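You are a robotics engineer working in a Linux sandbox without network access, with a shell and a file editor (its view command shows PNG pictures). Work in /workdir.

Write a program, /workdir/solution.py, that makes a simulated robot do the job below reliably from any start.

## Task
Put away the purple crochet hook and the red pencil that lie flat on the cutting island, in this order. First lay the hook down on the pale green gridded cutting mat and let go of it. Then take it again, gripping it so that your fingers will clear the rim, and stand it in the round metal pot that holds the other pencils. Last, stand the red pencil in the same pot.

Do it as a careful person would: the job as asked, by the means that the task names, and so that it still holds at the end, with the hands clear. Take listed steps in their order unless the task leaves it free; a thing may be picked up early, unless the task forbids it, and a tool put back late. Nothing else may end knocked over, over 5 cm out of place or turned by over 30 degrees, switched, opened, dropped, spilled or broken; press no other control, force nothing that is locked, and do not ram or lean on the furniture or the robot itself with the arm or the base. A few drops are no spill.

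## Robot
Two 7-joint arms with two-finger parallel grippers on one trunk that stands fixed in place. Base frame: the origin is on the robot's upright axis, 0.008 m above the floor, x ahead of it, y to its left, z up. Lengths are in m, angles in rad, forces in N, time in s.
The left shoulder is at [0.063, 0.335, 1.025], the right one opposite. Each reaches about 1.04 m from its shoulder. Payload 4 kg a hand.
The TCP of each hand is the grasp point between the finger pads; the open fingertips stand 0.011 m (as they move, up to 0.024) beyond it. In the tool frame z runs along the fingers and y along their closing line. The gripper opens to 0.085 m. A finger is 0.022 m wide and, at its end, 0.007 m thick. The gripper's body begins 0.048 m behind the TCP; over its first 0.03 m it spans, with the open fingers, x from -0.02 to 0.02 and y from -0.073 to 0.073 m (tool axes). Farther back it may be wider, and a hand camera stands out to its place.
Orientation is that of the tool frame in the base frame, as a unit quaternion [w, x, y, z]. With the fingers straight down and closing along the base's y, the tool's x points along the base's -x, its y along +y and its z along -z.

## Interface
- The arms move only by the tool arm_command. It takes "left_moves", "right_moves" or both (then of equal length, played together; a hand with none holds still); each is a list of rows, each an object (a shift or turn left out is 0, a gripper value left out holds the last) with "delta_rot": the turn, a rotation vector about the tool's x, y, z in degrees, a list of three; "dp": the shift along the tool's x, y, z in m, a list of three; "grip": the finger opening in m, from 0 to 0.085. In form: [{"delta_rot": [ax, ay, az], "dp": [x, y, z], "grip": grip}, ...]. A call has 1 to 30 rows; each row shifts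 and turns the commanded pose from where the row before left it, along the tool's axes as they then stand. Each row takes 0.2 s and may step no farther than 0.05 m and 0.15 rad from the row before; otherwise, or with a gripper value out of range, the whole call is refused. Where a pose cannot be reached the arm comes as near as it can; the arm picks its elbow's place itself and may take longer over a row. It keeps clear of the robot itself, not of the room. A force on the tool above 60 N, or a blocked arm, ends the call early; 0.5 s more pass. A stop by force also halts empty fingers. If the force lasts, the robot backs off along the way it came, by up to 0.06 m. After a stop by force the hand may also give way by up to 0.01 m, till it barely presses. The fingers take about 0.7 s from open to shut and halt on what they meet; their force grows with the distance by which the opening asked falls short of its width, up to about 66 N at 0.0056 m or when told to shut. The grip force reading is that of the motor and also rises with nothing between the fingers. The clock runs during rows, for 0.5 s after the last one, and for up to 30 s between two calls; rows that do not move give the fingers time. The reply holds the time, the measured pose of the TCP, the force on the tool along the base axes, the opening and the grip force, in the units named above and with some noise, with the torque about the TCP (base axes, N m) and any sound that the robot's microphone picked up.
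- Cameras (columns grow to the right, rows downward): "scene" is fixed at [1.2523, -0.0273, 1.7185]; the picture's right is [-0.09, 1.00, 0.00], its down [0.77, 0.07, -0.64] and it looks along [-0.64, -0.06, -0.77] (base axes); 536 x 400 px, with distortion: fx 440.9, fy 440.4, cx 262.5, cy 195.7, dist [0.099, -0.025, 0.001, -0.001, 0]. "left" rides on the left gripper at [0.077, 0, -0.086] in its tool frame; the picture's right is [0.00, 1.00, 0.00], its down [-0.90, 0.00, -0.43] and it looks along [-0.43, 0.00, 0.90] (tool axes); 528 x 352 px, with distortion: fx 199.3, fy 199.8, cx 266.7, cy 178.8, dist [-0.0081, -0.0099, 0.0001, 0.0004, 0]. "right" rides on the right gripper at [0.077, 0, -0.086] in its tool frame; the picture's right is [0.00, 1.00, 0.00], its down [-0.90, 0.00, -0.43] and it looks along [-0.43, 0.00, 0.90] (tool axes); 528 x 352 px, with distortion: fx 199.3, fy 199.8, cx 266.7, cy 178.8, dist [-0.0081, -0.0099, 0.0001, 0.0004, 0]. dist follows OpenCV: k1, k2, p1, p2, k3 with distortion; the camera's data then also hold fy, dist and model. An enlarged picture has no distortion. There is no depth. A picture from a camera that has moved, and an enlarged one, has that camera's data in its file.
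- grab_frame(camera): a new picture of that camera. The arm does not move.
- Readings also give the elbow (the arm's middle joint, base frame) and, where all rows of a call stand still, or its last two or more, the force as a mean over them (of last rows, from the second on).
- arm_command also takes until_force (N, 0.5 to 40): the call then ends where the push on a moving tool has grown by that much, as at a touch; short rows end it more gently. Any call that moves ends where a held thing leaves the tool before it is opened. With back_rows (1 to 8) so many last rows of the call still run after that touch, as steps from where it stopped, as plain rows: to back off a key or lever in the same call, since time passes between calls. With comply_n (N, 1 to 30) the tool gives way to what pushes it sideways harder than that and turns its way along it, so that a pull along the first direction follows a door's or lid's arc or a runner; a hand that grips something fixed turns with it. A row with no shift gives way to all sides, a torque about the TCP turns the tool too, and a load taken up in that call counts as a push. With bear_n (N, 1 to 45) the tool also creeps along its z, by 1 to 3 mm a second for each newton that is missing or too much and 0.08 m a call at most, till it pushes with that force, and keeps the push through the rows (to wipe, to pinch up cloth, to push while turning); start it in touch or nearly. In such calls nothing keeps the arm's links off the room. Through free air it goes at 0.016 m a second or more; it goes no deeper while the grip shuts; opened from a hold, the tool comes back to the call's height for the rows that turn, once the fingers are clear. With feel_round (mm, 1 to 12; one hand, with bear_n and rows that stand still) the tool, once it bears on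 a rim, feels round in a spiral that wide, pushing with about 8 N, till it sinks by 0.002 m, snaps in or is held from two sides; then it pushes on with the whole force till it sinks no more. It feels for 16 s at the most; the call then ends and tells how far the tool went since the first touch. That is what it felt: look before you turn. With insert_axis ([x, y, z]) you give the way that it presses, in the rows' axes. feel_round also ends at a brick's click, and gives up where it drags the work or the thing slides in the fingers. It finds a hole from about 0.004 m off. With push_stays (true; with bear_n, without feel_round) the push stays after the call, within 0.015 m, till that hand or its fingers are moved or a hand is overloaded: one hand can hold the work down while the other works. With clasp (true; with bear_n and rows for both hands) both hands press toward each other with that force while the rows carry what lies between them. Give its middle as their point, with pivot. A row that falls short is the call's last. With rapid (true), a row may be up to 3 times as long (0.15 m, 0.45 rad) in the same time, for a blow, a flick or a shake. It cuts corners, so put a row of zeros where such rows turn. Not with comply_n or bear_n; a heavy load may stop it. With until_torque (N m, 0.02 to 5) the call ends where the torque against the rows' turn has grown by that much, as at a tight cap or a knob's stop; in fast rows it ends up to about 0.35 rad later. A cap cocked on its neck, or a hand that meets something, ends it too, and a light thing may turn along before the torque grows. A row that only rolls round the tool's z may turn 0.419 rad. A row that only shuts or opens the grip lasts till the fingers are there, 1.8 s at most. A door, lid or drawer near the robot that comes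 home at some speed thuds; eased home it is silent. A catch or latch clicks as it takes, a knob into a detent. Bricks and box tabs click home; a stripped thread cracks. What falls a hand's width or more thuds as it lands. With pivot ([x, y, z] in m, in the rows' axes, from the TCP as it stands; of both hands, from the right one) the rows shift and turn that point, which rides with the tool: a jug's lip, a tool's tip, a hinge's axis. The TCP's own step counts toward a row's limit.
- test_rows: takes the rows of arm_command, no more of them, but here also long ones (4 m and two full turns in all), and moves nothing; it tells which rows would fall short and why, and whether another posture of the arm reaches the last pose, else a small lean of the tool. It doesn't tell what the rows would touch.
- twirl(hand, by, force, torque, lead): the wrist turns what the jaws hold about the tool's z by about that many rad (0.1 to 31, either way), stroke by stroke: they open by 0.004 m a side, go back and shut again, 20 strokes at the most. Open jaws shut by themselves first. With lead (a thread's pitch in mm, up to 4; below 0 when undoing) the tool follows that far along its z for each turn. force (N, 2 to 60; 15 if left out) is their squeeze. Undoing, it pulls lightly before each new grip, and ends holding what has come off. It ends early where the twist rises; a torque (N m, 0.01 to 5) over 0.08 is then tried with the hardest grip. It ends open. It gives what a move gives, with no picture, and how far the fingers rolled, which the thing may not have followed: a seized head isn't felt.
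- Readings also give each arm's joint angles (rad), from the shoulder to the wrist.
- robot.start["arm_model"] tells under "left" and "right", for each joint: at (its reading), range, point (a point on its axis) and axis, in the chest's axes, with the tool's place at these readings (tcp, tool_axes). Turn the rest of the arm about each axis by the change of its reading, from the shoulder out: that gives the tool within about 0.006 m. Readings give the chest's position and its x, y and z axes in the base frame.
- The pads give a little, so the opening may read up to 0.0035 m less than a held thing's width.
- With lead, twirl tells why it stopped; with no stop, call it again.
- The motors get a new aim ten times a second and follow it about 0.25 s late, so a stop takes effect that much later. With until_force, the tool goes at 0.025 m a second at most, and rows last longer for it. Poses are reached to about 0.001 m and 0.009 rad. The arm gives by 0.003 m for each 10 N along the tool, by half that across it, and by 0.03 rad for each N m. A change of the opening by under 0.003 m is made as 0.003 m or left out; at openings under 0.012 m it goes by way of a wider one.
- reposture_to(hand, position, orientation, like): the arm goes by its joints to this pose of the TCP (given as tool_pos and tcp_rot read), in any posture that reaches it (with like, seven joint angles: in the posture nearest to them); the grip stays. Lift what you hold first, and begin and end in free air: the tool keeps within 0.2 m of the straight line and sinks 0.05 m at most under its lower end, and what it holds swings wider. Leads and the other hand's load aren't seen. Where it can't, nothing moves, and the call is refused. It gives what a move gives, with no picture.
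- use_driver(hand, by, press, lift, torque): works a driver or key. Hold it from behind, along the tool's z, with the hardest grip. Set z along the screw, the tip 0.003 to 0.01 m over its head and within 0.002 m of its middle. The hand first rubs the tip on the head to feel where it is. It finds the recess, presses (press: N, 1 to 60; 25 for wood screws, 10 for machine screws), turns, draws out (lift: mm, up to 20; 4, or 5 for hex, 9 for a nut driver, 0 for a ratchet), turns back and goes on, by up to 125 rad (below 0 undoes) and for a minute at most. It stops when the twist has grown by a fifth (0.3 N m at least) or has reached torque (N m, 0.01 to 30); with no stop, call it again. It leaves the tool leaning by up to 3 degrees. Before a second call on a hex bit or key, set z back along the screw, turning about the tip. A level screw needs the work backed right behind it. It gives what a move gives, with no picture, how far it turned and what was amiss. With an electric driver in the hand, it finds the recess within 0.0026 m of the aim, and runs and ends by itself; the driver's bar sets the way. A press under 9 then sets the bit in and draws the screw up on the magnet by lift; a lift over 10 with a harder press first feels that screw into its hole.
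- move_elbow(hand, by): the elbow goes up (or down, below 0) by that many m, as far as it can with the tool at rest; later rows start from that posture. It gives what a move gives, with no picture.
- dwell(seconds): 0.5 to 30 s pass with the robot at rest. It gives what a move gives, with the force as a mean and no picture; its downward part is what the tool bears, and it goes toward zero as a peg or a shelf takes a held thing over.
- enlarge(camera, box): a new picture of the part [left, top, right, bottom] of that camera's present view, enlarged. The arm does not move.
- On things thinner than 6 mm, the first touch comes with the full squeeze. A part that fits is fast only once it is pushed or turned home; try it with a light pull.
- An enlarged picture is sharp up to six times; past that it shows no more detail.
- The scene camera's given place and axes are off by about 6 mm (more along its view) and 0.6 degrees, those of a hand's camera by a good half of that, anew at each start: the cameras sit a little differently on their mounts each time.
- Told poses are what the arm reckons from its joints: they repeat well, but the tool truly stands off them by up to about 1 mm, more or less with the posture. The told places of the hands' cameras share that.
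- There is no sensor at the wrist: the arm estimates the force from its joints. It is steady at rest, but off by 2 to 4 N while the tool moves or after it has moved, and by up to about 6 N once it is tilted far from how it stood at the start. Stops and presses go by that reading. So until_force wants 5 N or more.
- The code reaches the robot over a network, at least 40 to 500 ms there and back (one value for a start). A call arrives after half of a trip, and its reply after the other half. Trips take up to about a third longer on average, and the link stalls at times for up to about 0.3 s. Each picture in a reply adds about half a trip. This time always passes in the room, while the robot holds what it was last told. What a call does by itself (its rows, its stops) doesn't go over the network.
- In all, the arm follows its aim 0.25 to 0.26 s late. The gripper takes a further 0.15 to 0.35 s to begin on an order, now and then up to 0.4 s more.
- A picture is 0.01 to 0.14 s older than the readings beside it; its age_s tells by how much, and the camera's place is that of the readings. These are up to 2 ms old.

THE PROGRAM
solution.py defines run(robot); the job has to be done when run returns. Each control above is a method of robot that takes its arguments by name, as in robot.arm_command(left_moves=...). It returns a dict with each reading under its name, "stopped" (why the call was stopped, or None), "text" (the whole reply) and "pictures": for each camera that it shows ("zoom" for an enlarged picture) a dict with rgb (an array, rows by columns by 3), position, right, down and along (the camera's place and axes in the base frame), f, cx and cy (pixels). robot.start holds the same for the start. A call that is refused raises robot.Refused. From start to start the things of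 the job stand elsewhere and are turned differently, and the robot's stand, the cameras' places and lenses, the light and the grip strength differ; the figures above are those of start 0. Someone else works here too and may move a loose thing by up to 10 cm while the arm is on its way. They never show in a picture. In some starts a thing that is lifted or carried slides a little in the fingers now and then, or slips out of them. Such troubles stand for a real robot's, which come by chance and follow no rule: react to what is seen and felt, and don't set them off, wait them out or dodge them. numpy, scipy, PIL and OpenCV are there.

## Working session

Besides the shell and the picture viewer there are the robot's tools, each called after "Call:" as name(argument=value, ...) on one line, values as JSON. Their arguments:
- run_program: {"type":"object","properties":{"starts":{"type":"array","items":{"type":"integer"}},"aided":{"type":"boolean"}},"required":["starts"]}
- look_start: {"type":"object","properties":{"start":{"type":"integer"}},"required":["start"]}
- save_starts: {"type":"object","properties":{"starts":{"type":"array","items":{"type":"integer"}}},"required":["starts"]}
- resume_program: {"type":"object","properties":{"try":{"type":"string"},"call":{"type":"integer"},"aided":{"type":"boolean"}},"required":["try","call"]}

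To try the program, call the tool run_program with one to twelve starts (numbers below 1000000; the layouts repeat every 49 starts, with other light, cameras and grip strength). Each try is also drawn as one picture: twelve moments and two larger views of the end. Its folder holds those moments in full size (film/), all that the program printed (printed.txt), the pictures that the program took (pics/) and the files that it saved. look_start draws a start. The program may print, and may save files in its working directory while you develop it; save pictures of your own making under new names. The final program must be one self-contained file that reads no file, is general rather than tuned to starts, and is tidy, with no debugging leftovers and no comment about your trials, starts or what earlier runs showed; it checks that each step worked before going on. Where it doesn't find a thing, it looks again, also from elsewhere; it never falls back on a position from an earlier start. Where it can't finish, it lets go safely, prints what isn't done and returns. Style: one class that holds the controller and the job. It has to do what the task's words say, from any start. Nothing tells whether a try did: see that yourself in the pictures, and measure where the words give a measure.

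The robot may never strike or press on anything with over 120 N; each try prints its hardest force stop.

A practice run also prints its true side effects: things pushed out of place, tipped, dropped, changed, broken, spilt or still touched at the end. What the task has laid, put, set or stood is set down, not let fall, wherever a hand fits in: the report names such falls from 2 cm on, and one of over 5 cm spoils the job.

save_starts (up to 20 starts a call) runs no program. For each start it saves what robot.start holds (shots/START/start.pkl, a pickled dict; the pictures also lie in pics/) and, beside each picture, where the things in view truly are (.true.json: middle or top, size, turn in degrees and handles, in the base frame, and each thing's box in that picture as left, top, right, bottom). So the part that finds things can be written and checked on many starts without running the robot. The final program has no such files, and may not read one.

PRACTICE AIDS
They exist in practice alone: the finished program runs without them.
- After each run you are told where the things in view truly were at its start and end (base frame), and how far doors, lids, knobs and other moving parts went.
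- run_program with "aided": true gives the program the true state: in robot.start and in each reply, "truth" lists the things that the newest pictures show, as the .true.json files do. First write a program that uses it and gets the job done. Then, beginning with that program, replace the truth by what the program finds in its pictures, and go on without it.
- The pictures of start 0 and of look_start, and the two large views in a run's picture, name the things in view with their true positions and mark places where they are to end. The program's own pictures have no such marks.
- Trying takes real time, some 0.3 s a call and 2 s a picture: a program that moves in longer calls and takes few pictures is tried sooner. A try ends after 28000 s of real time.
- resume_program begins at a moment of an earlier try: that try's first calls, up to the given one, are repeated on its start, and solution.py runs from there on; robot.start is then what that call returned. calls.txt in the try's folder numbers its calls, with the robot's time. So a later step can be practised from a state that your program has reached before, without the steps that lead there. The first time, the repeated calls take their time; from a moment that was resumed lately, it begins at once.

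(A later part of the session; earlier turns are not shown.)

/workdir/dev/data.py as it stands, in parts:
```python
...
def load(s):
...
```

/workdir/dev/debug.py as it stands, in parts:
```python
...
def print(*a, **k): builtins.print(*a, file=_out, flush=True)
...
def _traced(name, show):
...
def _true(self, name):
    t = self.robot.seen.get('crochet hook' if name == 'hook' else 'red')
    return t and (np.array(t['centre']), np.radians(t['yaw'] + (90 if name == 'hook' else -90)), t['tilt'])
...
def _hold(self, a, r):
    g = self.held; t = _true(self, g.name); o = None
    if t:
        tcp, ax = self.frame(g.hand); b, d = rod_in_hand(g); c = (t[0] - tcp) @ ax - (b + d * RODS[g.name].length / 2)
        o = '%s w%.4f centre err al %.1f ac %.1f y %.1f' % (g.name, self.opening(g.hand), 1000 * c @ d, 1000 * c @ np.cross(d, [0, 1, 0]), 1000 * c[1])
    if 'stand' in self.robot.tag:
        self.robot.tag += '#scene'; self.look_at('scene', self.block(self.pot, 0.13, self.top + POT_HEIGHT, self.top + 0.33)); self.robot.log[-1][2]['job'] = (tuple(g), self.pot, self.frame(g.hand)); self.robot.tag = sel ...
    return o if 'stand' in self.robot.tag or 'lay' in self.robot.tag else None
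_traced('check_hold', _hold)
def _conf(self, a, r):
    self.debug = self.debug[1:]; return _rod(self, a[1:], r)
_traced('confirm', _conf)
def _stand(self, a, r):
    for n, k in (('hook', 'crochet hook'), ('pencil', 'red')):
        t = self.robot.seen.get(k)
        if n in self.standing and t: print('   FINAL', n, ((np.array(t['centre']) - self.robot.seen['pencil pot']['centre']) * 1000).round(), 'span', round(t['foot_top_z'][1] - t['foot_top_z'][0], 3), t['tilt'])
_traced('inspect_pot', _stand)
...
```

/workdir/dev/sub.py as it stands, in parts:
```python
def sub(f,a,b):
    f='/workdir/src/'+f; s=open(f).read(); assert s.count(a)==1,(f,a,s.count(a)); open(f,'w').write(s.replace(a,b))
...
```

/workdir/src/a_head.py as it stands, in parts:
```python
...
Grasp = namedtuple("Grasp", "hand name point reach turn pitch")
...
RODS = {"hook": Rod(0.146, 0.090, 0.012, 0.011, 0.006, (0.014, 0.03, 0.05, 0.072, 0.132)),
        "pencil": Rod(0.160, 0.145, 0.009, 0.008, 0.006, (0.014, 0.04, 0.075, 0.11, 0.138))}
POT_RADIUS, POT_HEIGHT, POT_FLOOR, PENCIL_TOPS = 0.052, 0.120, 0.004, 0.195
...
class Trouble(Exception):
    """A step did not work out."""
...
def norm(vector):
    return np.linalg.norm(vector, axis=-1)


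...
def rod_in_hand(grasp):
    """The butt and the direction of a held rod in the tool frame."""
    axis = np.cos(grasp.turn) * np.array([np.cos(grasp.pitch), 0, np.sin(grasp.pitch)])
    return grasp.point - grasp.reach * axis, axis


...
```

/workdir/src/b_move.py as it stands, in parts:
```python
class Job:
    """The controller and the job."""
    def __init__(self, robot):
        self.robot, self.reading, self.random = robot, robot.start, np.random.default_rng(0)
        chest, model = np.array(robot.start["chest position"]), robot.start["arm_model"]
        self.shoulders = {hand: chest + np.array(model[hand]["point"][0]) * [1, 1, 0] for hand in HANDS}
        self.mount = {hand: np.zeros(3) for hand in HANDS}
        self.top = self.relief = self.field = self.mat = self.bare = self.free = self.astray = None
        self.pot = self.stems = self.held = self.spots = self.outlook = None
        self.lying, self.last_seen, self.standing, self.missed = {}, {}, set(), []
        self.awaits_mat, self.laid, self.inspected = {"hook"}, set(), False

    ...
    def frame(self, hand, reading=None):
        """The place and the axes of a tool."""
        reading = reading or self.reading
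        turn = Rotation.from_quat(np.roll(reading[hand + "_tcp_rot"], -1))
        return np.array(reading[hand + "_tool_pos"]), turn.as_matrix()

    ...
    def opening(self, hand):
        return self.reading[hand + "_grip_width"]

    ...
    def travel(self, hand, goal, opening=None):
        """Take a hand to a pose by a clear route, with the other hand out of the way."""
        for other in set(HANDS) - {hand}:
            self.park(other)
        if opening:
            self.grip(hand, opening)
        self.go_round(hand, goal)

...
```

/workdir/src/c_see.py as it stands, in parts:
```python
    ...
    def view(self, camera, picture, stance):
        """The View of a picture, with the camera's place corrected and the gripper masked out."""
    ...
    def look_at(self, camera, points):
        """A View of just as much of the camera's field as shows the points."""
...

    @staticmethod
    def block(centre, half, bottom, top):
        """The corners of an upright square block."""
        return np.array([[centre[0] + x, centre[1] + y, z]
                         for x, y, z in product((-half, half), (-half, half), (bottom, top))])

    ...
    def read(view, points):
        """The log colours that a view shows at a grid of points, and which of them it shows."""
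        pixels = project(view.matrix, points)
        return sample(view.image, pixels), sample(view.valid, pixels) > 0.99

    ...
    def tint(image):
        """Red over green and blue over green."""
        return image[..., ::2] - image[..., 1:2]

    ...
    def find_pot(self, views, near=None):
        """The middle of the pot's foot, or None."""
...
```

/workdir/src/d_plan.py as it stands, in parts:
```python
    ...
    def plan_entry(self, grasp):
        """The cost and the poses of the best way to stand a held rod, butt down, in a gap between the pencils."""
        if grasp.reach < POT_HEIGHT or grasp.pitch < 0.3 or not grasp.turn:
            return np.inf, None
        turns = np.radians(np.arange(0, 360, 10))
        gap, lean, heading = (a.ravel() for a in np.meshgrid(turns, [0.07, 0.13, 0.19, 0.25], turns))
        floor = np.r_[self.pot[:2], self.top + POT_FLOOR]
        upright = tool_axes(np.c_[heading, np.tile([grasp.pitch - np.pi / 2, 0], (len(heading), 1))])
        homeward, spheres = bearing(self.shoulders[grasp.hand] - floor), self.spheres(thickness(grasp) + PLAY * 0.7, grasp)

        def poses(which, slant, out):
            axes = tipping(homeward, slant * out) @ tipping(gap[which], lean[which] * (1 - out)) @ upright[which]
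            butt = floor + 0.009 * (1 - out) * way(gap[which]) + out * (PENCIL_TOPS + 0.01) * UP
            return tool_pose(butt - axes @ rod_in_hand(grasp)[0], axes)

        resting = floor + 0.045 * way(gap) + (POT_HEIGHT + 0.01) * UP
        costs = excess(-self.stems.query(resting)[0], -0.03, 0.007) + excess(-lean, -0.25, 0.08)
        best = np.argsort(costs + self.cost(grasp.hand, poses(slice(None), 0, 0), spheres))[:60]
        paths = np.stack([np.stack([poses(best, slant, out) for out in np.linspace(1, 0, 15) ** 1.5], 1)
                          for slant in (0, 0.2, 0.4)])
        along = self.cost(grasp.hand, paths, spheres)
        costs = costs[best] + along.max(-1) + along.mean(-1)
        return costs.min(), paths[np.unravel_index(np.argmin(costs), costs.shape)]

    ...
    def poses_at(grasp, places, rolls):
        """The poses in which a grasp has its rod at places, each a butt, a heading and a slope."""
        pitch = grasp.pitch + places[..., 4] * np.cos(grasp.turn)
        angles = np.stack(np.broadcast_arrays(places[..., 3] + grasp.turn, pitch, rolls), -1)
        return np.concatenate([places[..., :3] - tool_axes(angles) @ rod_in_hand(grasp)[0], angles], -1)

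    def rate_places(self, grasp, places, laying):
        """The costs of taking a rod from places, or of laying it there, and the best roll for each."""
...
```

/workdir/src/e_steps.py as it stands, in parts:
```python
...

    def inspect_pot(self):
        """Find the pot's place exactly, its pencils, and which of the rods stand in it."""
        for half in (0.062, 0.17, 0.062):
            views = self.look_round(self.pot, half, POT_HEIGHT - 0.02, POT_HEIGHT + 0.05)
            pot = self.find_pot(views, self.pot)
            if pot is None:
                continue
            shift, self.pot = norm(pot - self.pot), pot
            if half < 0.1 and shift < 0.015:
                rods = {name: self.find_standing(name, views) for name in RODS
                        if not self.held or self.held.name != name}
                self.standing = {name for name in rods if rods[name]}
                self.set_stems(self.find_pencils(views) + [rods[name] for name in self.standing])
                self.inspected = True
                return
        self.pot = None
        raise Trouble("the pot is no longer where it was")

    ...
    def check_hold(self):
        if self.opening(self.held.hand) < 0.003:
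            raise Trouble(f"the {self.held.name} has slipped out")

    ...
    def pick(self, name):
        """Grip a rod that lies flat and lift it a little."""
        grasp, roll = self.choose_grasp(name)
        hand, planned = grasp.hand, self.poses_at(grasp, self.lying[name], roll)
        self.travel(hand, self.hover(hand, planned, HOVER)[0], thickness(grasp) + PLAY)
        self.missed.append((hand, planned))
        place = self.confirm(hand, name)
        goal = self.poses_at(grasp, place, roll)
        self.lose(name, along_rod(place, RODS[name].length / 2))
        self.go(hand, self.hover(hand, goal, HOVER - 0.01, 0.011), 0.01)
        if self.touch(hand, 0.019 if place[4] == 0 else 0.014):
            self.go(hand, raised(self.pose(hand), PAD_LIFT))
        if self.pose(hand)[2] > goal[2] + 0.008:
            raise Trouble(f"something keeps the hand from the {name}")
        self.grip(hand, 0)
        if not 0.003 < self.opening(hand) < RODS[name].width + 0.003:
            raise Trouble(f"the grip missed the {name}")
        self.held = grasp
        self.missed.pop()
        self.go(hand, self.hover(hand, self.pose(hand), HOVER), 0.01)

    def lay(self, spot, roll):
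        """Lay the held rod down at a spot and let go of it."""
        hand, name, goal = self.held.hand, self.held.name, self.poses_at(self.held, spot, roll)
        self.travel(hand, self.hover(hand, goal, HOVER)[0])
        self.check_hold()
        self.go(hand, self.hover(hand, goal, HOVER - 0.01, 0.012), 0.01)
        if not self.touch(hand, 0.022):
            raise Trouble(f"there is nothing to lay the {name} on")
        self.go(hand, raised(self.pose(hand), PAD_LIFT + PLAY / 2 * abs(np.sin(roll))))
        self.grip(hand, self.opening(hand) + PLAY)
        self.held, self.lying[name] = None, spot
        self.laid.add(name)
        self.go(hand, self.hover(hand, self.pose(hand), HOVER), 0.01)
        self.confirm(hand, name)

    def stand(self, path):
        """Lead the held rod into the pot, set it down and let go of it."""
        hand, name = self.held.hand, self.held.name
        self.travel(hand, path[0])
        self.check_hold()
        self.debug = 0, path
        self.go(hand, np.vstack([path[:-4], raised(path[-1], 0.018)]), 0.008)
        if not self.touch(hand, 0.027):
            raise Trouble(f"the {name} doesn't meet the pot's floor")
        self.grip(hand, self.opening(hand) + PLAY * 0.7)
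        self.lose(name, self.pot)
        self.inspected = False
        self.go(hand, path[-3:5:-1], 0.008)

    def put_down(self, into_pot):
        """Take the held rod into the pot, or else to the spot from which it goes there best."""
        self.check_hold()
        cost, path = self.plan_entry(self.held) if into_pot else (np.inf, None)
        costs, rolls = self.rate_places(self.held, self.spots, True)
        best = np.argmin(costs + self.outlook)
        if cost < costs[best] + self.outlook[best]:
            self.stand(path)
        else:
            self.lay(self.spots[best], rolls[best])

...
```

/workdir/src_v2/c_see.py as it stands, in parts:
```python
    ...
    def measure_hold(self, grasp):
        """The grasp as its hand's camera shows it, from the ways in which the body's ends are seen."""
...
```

```bash
cd /workdir && grep -n "def measure_hold" -A32 src_v2/c_see.py | cut -c1-170; cat build.sh; cat dev/sum.sh; cat dev/common.py | head -40
```

```text
428:    def measure_hold(self, grasp):
429-        """The grasp as its hand's camera shows it, from the ways in which the body's ends are seen."""
430-        rod, (tcp, axes), eye = RODS[grasp.name], self.frame(grasp.hand), CAMERA + self.mount[grasp.hand]
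431-        angles, across = np.arange(-1.1, 0.26, 0.002), np.linspace(-0.0015, 0.0015, 5)
432-        strip = (eye * [1, 0, 1] + 0.16 * np.c_[np.sin(angles), 0 * angles, np.cos(angles)])[:, None]
433-        strip = tcp + (strip + across[:, None] * [0, 1, 0]) @ axes.T
434-        view = self.look_at(grasp.hand, strip[:, 2])
435-        tint = self.tint(cv2.GaussianBlur(view.image, (0, 0), 1))
436-        like = self.likeness(grasp.name, tint - np.median(tint[view.valid > 0], 0))
437-        profile = sample(like, project(view.matrix, strip)).mean(1)
438-        full = np.percentile(profile, 92)
439-        if full < 0.3:
440-            return grasp
441-        gained = np.cumsum(np.clip(profile / full - 0.5, -0.25, 0.25)) * 0.002
442-        slides, tilts = np.meshgrid(np.arange(-0.03, 0.0301, 0.0005), np.arange(-1, 1.001, 0.01))
443-        pitches, reaches = grasp.pitch + tilts, grasp.reach + slides
444-        ahead = np.cos(grasp.turn) * np.dstack([np.cos(pitches), np.sin(pitches)])
445-        corners = [(grasp.point - eye)[::2] + (end - reaches)[..., None] * ahead
446-                   + side * 0.4 * rod.height * ahead[..., ::-1] * [1, -1]
447-                   for end, side in product((0, rod.body), (-1, 1))]
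448-        seen = np.array([np.arctan2(corner[..., 0], corner[..., 1]) for corner in corners])
449-        scores = np.interp(seen.max(0), angles, gained) - np.interp(seen.min(0), angles, gained)
450-        scores -= 0.1 * np.abs(slides) + 0.012 * np.abs(tilts)
451-        best = np.unravel_index(np.argmax(scores), scores.shape)
452-        self.debug = full, slides[best] * 1000, np.degrees(tilts[best])
453-        return grasp._replace(reach=reaches[best], pitch=pitches[best])
454-
455-    def ground(self, point):
456-        """The height of the surface at a place."""
457-        return self.top + MAT_THICKNESS * self.mat[self.cells(point)]
#!/bin/bash
cd /workdir
cat src/a_head.py src/b_move.py src/c_see.py src/d_plan.py src/e_steps.py > solution.py
if [ "$1" != final ]; then cat dev/debug.py >> solution.py; fi
python3 -m py_compile solution.py && wc -l solution.py
#!/bin/bash
for d in runs/$1_*; do echo "== $d $(grep -c choose_grasp $d/dbg.txt) picks, $(grep END $d/dbg.txt | cut -c1-70)"; grep '!!\|MOVED\|Traceback\|Error\|Not done' $d/dbg.txt | cut -c1-${2:-200} | head -12; grep FINAL $d/dbg.txt | tail -2 | tr '\n' ' '; echo; done
from off import *
from base import pose
exec(''.join(open('src/'+f).read() for f in ('a_head.py','b_move.py','c_see.py','d_plan.py','e_steps.py')))
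class R: pass
def setup(s):
    L,T=load(s); r=R(); r.start=L[0][1]; j=Job(r); V={}
    def sh(tag,h): return [(r['pictures']['zoom'],(*pose(r['state'],h),r['state'][h+'_grip_width'])) for n,r in L if r.get('tag')==(tag,h)]
    try: j.mount=pickle.load(open(f'dev/m{s}.pkl','rb'))
    except Exception:
        for h in HANDS: j.calibrate(h,sh('survey',h))
        pickle.dump(j.mount,open(f'dev/m{s}.pkl','wb'))
    for h in HANDS: V[h]=[j.view(h,*x) for x in sh('survey',h)]
    def mh(v):
        flat,j.top,j.relief=pickle.load(open(f'dev/h{s}.pkl','rb')); return flat
    j.map_heights=mh
    return j,V,T,sh
```

```bash
cd /workdir && cat > dev/own.py <<'EOF'
import pickle,sys,glob,cv2,numpy as np
ims=[]
for d in sorted(glob.glob('runs/%s_*'%sys.argv[1])):
    start,log,keep=pickle.load(open(d+'/log.pkl','rb'))
    print(d,[ (i,l[0],l[3][-25:],list(l[2].get('pictures',{}))) for i,l in enumerate(log,1) if 'stand' in l[3] and l[2].get('pictures')][:8])
EOF
python3 dev/own.py 012 | cut -c1-500 | head -4; python3 dev/own.py 010 | cut -c1-500 | head -4; ls runs
```

```text
runs/012_start1 [(62, 'enlarge', '/stand#scene', ['zoom']), (109, 'enlarge', '/stand#scene', ['zoom'])]
runs/012_start17 [(65, 'enlarge', '/stand#scene', ['zoom']), (113, 'enlarge', '/stand#scene', ['zoom'])]
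runs/012_start19 [(92, 'enlarge', '/stand#scene', ['zoom']), (145, 'enlarge', '/stand#scene', ['zoom'])]
runs/012_start2 [(70, 'enlarge', '/stand#scene', ['zoom']), (130, 'enlarge', '/stand#scene', ['zoom'])]
runs/010_start0 [(93, 'enlarge', 'd/check_hold/measure_hold', ['zoom']), (102, 'enlarge', '/stand/inspect_pot', ['zoom']), (104, 'enlarge', '/stand/inspect_pot', ['zoom']), (106, 'enlarge', '/stand/inspect_pot', ['zoom']), (108, 'enlarge', '/stand/inspect_pot', ['zoom']), (127, 'enlarge', 'd/check_hold/measure_hold', ['zoom']), (138, 'enlarge', '/stand/inspect_pot', ['zoom']), (140, 'enlarge', '/stand/inspect_pot', ['zoom'])]
runs/010_start1 []
runs/010_start16 [(70, 'enlarge', 'd/check_hold/measure_hold', ['zoom']), (78, 'enlarge', '/stand/inspect_pot', ['zoom']), (80, 'enlarge', '/stand/inspect_pot', ['zoom']), (83, 'enlarge', '/stand/inspect_pot', ['zoom']), (85, 'enlarge', '/stand/inspect_pot', ['zoom']), (119, 'enlarge', 'd/check_hold/measure_hold', ['zoom']), (129, 'enlarge', '/stand/inspect_pot', ['zoom']), (131, 'enlarge', '/stand/inspect_pot', ['zoom'])]
runs/010_start2 [(75, 'enlarge', 'd/check_hold/measure_hold', ['zoom']), (85, 'enlarge', '/stand/inspect_pot', ['zoom']), (88, 'enlarge', '/stand/inspect_pot', ['zoom']), (90, 'enlarge', '/stand/inspect_pot', ['zoom']), (92, 'enlarge', '/stand/inspect_pot', ['zoom']), (109, 'enlarge', 'd/check_hold/measure_hold', ['zoom']), (120, 'enlarge', '/stand/inspect_pot', ['zoom']), (122, 'enlarge', '/stand/inspect_pot', ['zoom'])]
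003_start0
004_start0
005_start0
006_start1
006_start11
006_start14
006_start16
006_start17
006_start18
006_start19
006_start2
006_start21
006_start22
006_start27
006_start7
007_start0
007_start1
007_start16
007_start2
008_start0
009_start0
009_start1
010_start0
010_start1
010_start16
010_start2
010_start22
010_start7
011_start2
012_start1
012_start17
012_start19
012_start2
012_start22
012_start3
012_start4
012_start7
```

```bash
cd /workdir && cat > solution.py <<'EOF'
import pickle
def run(robot):
    out=[robot.start]
    for dp in ([0,0,0],[0,0.03,0],[-0.02,0,-0.03]):
        r=robot.arm_command(right_moves=[{"dp":[d/2 for d in dp]}]*2)
        out.append((r,robot.enlarge(camera="right",box=[164,0,364,200]),robot.grab_frame(camera="right")))
    pickle.dump(out,open("own.pkl","wb"))
EOF
```

```text
(no output)
```

Call:
resume_program(try="012_start17", call=112, aided=true)

```text
start 17: the program ran to its end; ended at 241 s after 9 calls; force stops 0; side effects: pencil is still touched; picture: runs/013_start17/film.png
truly, at the start (base frame, m): crochet hook middle [0.646, -0.146, 0.929], turned 82.0 degrees; cutting mat top [0.899, 0.011, 0.926], turned -95.0 degrees; pencil middle [0.51, -0.084, 0.928], turned -93.0 degrees; pencil middle [0.44, 0.012, 1.008], turned -95.0 degrees; pencil middle [0.418, -0.011, 1.011], turned -95.0 degrees; pencil middle [0.476, 0.01, 1.019], turned -95.0 degrees; pencil middle [0.442, -0.057, 1.014], turned -95.0 degrees; pencil middle [0.494, -0.017, 1.015], turned -95.0 degrees; pencil middle [0.463, -0.058, 1.01], turned -96.0 degrees; pencil pot middle [0.455, -0.023, 0.984], turned -95.0 degrees; pin box middle [0.561, -0.192, 0.936], turned -95.0 degrees; thread catcher middle [0.325, -0.134,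 0.795], turned -95.0 degrees; pattern portfolio middle [0.566, 0.28, 0.968], turned -92.0 degrees; pattern portfolio middle [0.565, 0.271, 0.96], turned -80.0 degrees; pattern portfolio middle [0.563, 0.272, 0.949], turned -91.0 degrees; pattern portfolio middle [0.567, 0.262, 0.93], turned -88.0 degrees
truly, at the end (base frame, m): crochet hook middle [0.481, -0.039, 0.999], turned -122.0 degrees; cutting mat top [0.899, 0.011, 0.926], turned -95.0 degrees; pencil middle [0.429, -0.026, 1.258], turned 82.0 degrees; pencil middle [0.418, -0.011, 1.011], turned -95.0 degrees; pencil middle [0.442, -0.057, 1.014], turned -95.0 degrees; pencil middle [0.476, 0.01, 1.019], turned -95.0 degrees; pencil middle [0.44, 0.012, 1.008], turned -95.0 degrees; pencil middle [0.463, -0.058, 1.01], turned -95.0 degrees; pencil middle [0.494, -0.017, 1.015], turned -95.0 degrees; pencil pot middle [0.455, -0.023, 0.984], turned -95.0 degrees; pattern portfolio middle [0.566, 0.28, 0.968], turned -92.0 degrees; pattern portfolio middle [0.565, 0.271, 0.96], turned -80.0 degrees; pattern portfolio middle [0.563, 0.272, 0.949], turned -91.0 degrees; pattern portfolio middle [0.575, 0.277, 0.939], turned -80.0 degrees; pattern portfolio middle [0.567, 0.262, 0.93], turned -88.0 degrees; thread catcher middle [0.325, -0.134, 0.795], turned -95.0 degrees
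truly, parts that move: near island drawer slides from 0 (shut) to 312 (open) mm: 0 at the start, 0 to 0 on the way, 0 at the end
```

```bash
cd /workdir && python3 -c "
import pickle,cv2,numpy as np
o=pickle.load(open('runs/013_start17/own.pkl','rb'))
z=[cv2.resize(x[1]['pictures']['zoom']['rgb'][...,::-1],(400,400),interpolation=cv2.INTER_AREA) for x in o[1:]]
print(o[1][1]['pictures']['zoom']['rgb'].shape)
f=o[1][2]['pictures']['right']['rgb'][...,::-1]
cv2.imwrite('view/a.jpg',np.hstack(z+[cv2.resize(f,(600,400))]))
"
```

```text
(354, 528, 3)
```

View /workdir/view/a.jpg

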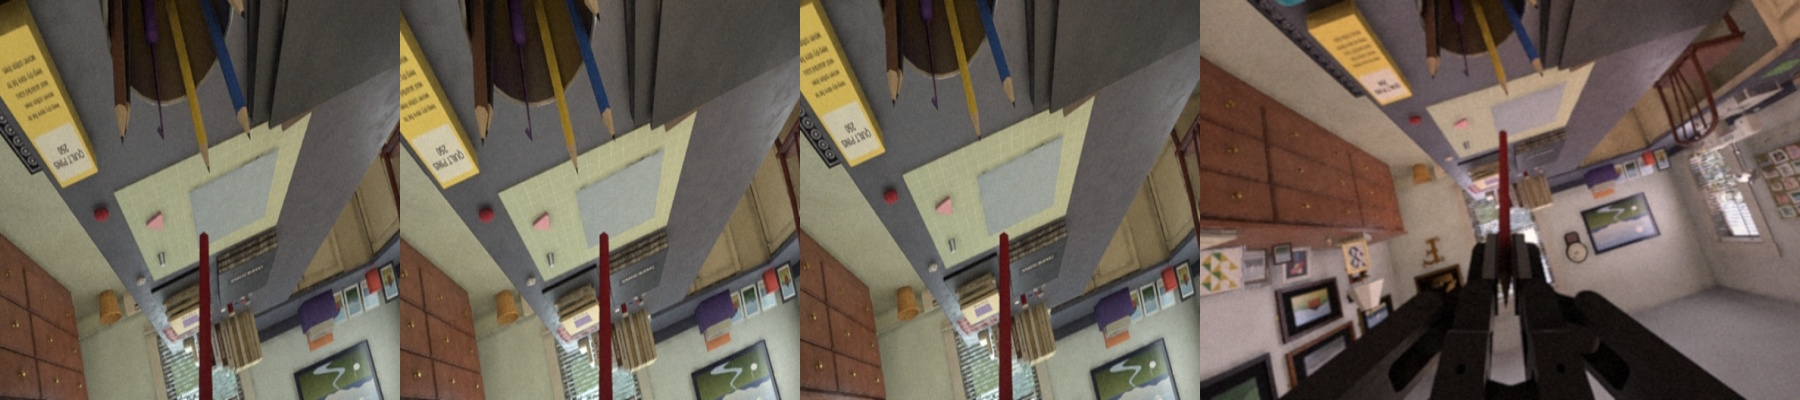

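```bash
cd /workdir && cat > dev/t20.py <<'EOF'
import pickle,sys,glob,numpy as np
exec(''.join(open('src/'+f).read() for f in ('a_head.py','b_move.py','c_see.py','d_plan.py','e_steps.py')))
np.set_printoptions(precision=2,suppress=True,linewidth=200)
class R: pass
for d in sorted(glob.glob('runs/%s_*'%sys.argv[1])):
    start,log,keep=pickle.load(open(d+'/log.pkl','rb'))
    r=R(); r.start=start; j=Job(r); j.top=keep['top']
    for i,l in enumerate(log,1):
        if '#scene' in l[3]:
            g,pot,fr=l[2]['job']
            v=j.view('scene',l[2]['pictures']['zoom'],None)
            p=j.find_pot([v],pot)
            print(d,i,np.round(j.debug,2),None if p is None else (p-pot)[:2]*1000, 'pitch',round(np.degrees(g[5])))
EOF
python3 dev/t20.py 012
```

```text
runs/012_start1 62 [0.48 0.23] [-2.  0.] pitch 50
runs/012_start1 109 [0.48 0.23] [-2.  0.] pitch 30
runs/012_start17 65 [0.52 0.22] [-5. 10.] pitch 50
runs/012_start17 113 [0.51 0.22] [-5. 10.] pitch 50
runs/012_start19 92 [0.48 0.21] [-2. -5.] pitch 50
runs/012_start19 145 [0.5 0.2] [-3. -6.] pitch 40
runs/012_start2 70 [0.52 0.35] [-8. -3.] pitch 60
runs/012_start2 130 [0.5  0.35] [-8. -3.] pitch 40
runs/012_start22 111 [0.54 0.23] [-4. -5.] pitch 40
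runs/012_start22 115 [0.54 0.19] [-4. -5.] pitch 40
runs/012_start22 186 [0.53 0.19] [-4. -6.] pitch 50
runs/012_start3 66 [0.5  0.17] [-4. -6.] pitch 60
runs/012_start3 123 [0.48 0.16] [-4. -6.] pitch 60
runs/012_start4 70 [0.27 0.22] None pitch 60
runs/012_start4 123 [0.49 0.19] [-13.  -8.] pitch 40
runs/012_start7 82 [0.52 0.23] [-25. -10.] pitch 50
runs/012_start7 146 [0.5  0.22] [-25. -10.] pitch 50
```

```bash
cd /workdir && cat dev/sub.py && python3 - <<'EOF'
import sys; sys.path.insert(0,'dev')
from sub import *
sub('c_see.py','''    @staticmethod
    def eye(view):''','''    def measure_hold(self):
        """The grasp of a rod held by its tip, turned in the fingers as far as the hand's camera
        shows its butt to have swung; or None."""
        grasp, rod, (tcp, axes) = self.taken, RODS[self.taken.name], self.frame(self.taken.hand)
        swings, across = np.arange(0.6, -0.2, -0.004), np.arange(-0.015, 0.0151, 0.001)
        butts = np.array([rod_in_hand(grasp._replace(pitch=grasp.pitch + swing))[0] for swing in swings])
        butts += np.cross([0, 1, 0], butts - grasp.point) * 0.4 * rod.height / grasp.reach
        strip = tcp + (butts[:, None] + across[:, None] * [0, 1, 0]) @ axes.T
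        view = self.look_at(grasp.hand, strip.reshape(-1, 3))
        image = cv2.blur(self.read(view, strip)[0], (3, 3))
        colour = np.median(image[swings > 0.5][:, np.abs(across) < 0.003], (0, 1))
        apart = norm(self.tint(image - colour)) + 0.25 * np.abs((image - colour).mean(2))
        like = np.clip(1.5 - apart / 0.25, 0, 1)
        clear = 1 - np.minimum(like[:, :4].mean(1), like[:, -4:].mean(1))
        scores = np.cumsum((like[:, np.abs(across) < 0.006] - 0.5) * clear[:, None], 0).max(1)
        best = np.argmax(scores - 20 * np.abs(swings))
        likeness = self.likeness(grasp.name, self.tint(colour) - np.median(self.tint(view.image), (0, 1)))
        self.debug = np.degrees(swings[best]), likeness, scores[best] / (best + 1)
        return grasp._replace(pitch=grasp.pitch + swings[best]) if likeness > 0.25 and swings[best] < 0.5 else None

    @staticmethod
    def eye(view):''')
sub('e_steps.py','''    def inspect_pot(self):
        """Find the pot's place exactly, its pencils, and which of the rods stand in it."""
''','''    def glimpse_pot(self):
        """Where the scene camera sees the pot; not a number if it doesn't."""
        rim = self.top + POT_HEIGHT
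        pot = self.find_pot([self.look_at("scene", self.block(self.pot, 0.16, rim, rim))], self.pot)
        return np.full(3, np.nan) if pot is None else pot

    def inspect_pot(self):
        """Find the pot's place exactly, its pencils, and which of the rods stand in it."""
        self.glimpse = self.glimpse_pot()
''')
sub('e_steps.py','''        self.held = grasp
        self.missed.pop()''','''        self.held = self.taken = grasp
        self.missed.pop()''')
sub('e_steps.py','self.poses_at(self.held, spot, roll)','self.poses_at(self.taken, spot, roll)')
sub('e_steps.py','self.rate_places(self.held, self.spots, True)','self.rate_places(self.taken, self.spots, True)')
sub('e_steps.py','''        self.travel(hand, path[0])
        self.check_hold()
''','''        self.travel(hand, path[0])
        if norm(self.glimpse_pot() - self.glimpse) > 0.008:
            self.inspected = False
            raise Trouble("the pot has been moved")
        seen = self.measure_hold()
        self.check_hold()
        if seen is None:
            return self.put_down(False)
        if abs(seen.pitch - self.held.pitch) > 0.05:
            self.held = seen
            raise Trouble(f"the {name} has turned in the fingers")
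''')
sub('b_move.py','''        self.pot = self.stems = self.held = self.spots = self.outlook = None''','''        self.pot = self.glimpse = self.stems = self.taken = self.held = self.spots = self.outlook = None''')
sub('d_plan.py','grasp.pitch < 0.3 or','grasp.pitch < 0.5 or')
s=open('dev/debug.py').read()
a=s.index("    if 'stand' in self.robot.tag:\n        self.robot.tag += '#scene'"); b=s.index("    return o if 'stand'")
s=s[:a]+s[b:]
s=s.replace("_traced('check_hold', _hold)","""_traced('check_hold', _hold)
def _mh(self, a, r):
    g = self.taken; t = _true(self, g.name); self.robot.log[-1][2]['job'] = (tuple(g), self.frame(g.hand), self.opening(g.hand), t); o = ''
    if t:
        tcp, ax = self.frame(g.hand); c = (t[0] - tcp) @ ax - g.point
        o = 'true swing %.1f' % np.degrees(np.arctan2(c[2], c[0]) - g.pitch)
    return '%s %s %s %s' % (g.name, r is not None, np.round(self.debug, 2), o)
_traced('measure_hold', _mh); _traced('glimpse_pot', lambda s, a, r: None)""")
open('dev/debug.py','w').write(s)
EOF
cat > dev/t21.py <<'EOF'
import pickle,sys,glob,numpy as np
exec(''.join(open('src/'+f).read() for f in ('a_head.py','b_move.py','c_see.py','d_plan.py','e_steps.py')))
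class R: pass
start,log,keep=pickle.load(open('runs/012_start17/log.pkl','rb'))
o=pickle.load(open('runs/013_start17/own.pkl','rb'))
g=Grasp(*log[112][2]['job'][0])
for rd,z,f in o[1:]:
    r=R(); r.start=start; j=Job(r); j.mount=keep['mount']; j.reading=rd; j.taken=g
    j.look_at=lambda h,p: j.view(h,z['pictures']['zoom'],(*j.frame(h),j.opening(h)))
    print(j.measure_hold() is not None,j.debug)
EOF
python3 dev/t21.py; ./build.sh
```

```text
def sub(f,a,b):
    f='/workdir/src/'+f; s=open(f).read(); assert s.count(a)==1,(f,a,s.count(a)); open(f,'w').write(s.replace(a,b))
def between(f,a,b,new):
    f='/workdir/src/'+f; s=open(f).read(); assert s.count(a)==1,(f,a,s.count(a)); i=s.index(a); k=s.index(b,i+1); open(f,'w').write(s[:i]+new+s[k:])
True (np.float64(18.33464944418633), np.float32(1.2674663), np.float64(0.49375775834204444))
True (np.float64(18.105466326134), np.float32(1.2144585), np.float64(0.49001534779866535))
True (np.float64(18.33464944418633), np.float32(1.1875334), np.float64(0.4918916191853268))
1308 solution.py
```

```bash
cd /workdir && cat >> dev/t21.py <<'EOF'
np.set_printoptions(precision=4,suppress=True)
j.reading=o[1][0]; tcp,ax=j.frame('right')
for t in o[1][1]['truth']:
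    if t['name']=='pencil' and t['centre'][2]>1.1: print(t, (t['centre']-tcp)@ax)
print(g, rod_in_hand(g), ax)
for s in (13,18):
    b,d=rod_in_hand(g._replace(pitch=g.pitch+np.radians(s))); print(s,'centre',b+d*.08,'butt world',tcp+ax@b,'tip world',tcp+ax@(b+d*.16), 'tilt',np.degrees(np.arccos((ax@d)[2])))
EOF
python3 dev/t21.py
```

```text
True (np.float64(18.33464944418633), np.float32(1.2674663), np.float64(0.49375775834204444))
True (np.float64(18.105466326134), np.float32(1.2144585), np.float64(0.49001534779866535))
True (np.float64(18.33464944418633), np.float32(1.1875334), np.float64(0.4918916191853268))
{'name': 'pencil', 'centre': [0.44, -0.047, 1.218], 'size': [0.009, 0.008, 0.16], 'yaw': 82.0, 'tilt': 35, 'foot_top_z': [1.149, 1.286]} [ 0.0118 -0.0004  0.0709]
Grasp(hand='right', name='pencil', point=array([-0.0087,  0.    ,  0.0221]), reach=0.138, turn=3.141592653589793, pitch=np.float64(0.8726646259971648)) (array([0.08  , 0.    , 0.1278]), array([-0.6428, -0.    , -0.766 ])) [[-0.5266  0.1321  0.8398]
 [ 0.316   0.9475  0.0491]
 [-0.7892  0.2912 -0.5407]]
13 centre [0.0176 0.     0.0738] butt world [ 0.4801 -0.0296  1.1448] tip world [ 0.3986 -0.0596  1.2792] tilt 32.85428844507867
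18 centre [0.013  0.     0.0758] butt world [ 0.49   -0.0328  1.1508] tip world [ 0.397  -0.0591  1.2783] tilt 37.158759459225365
```

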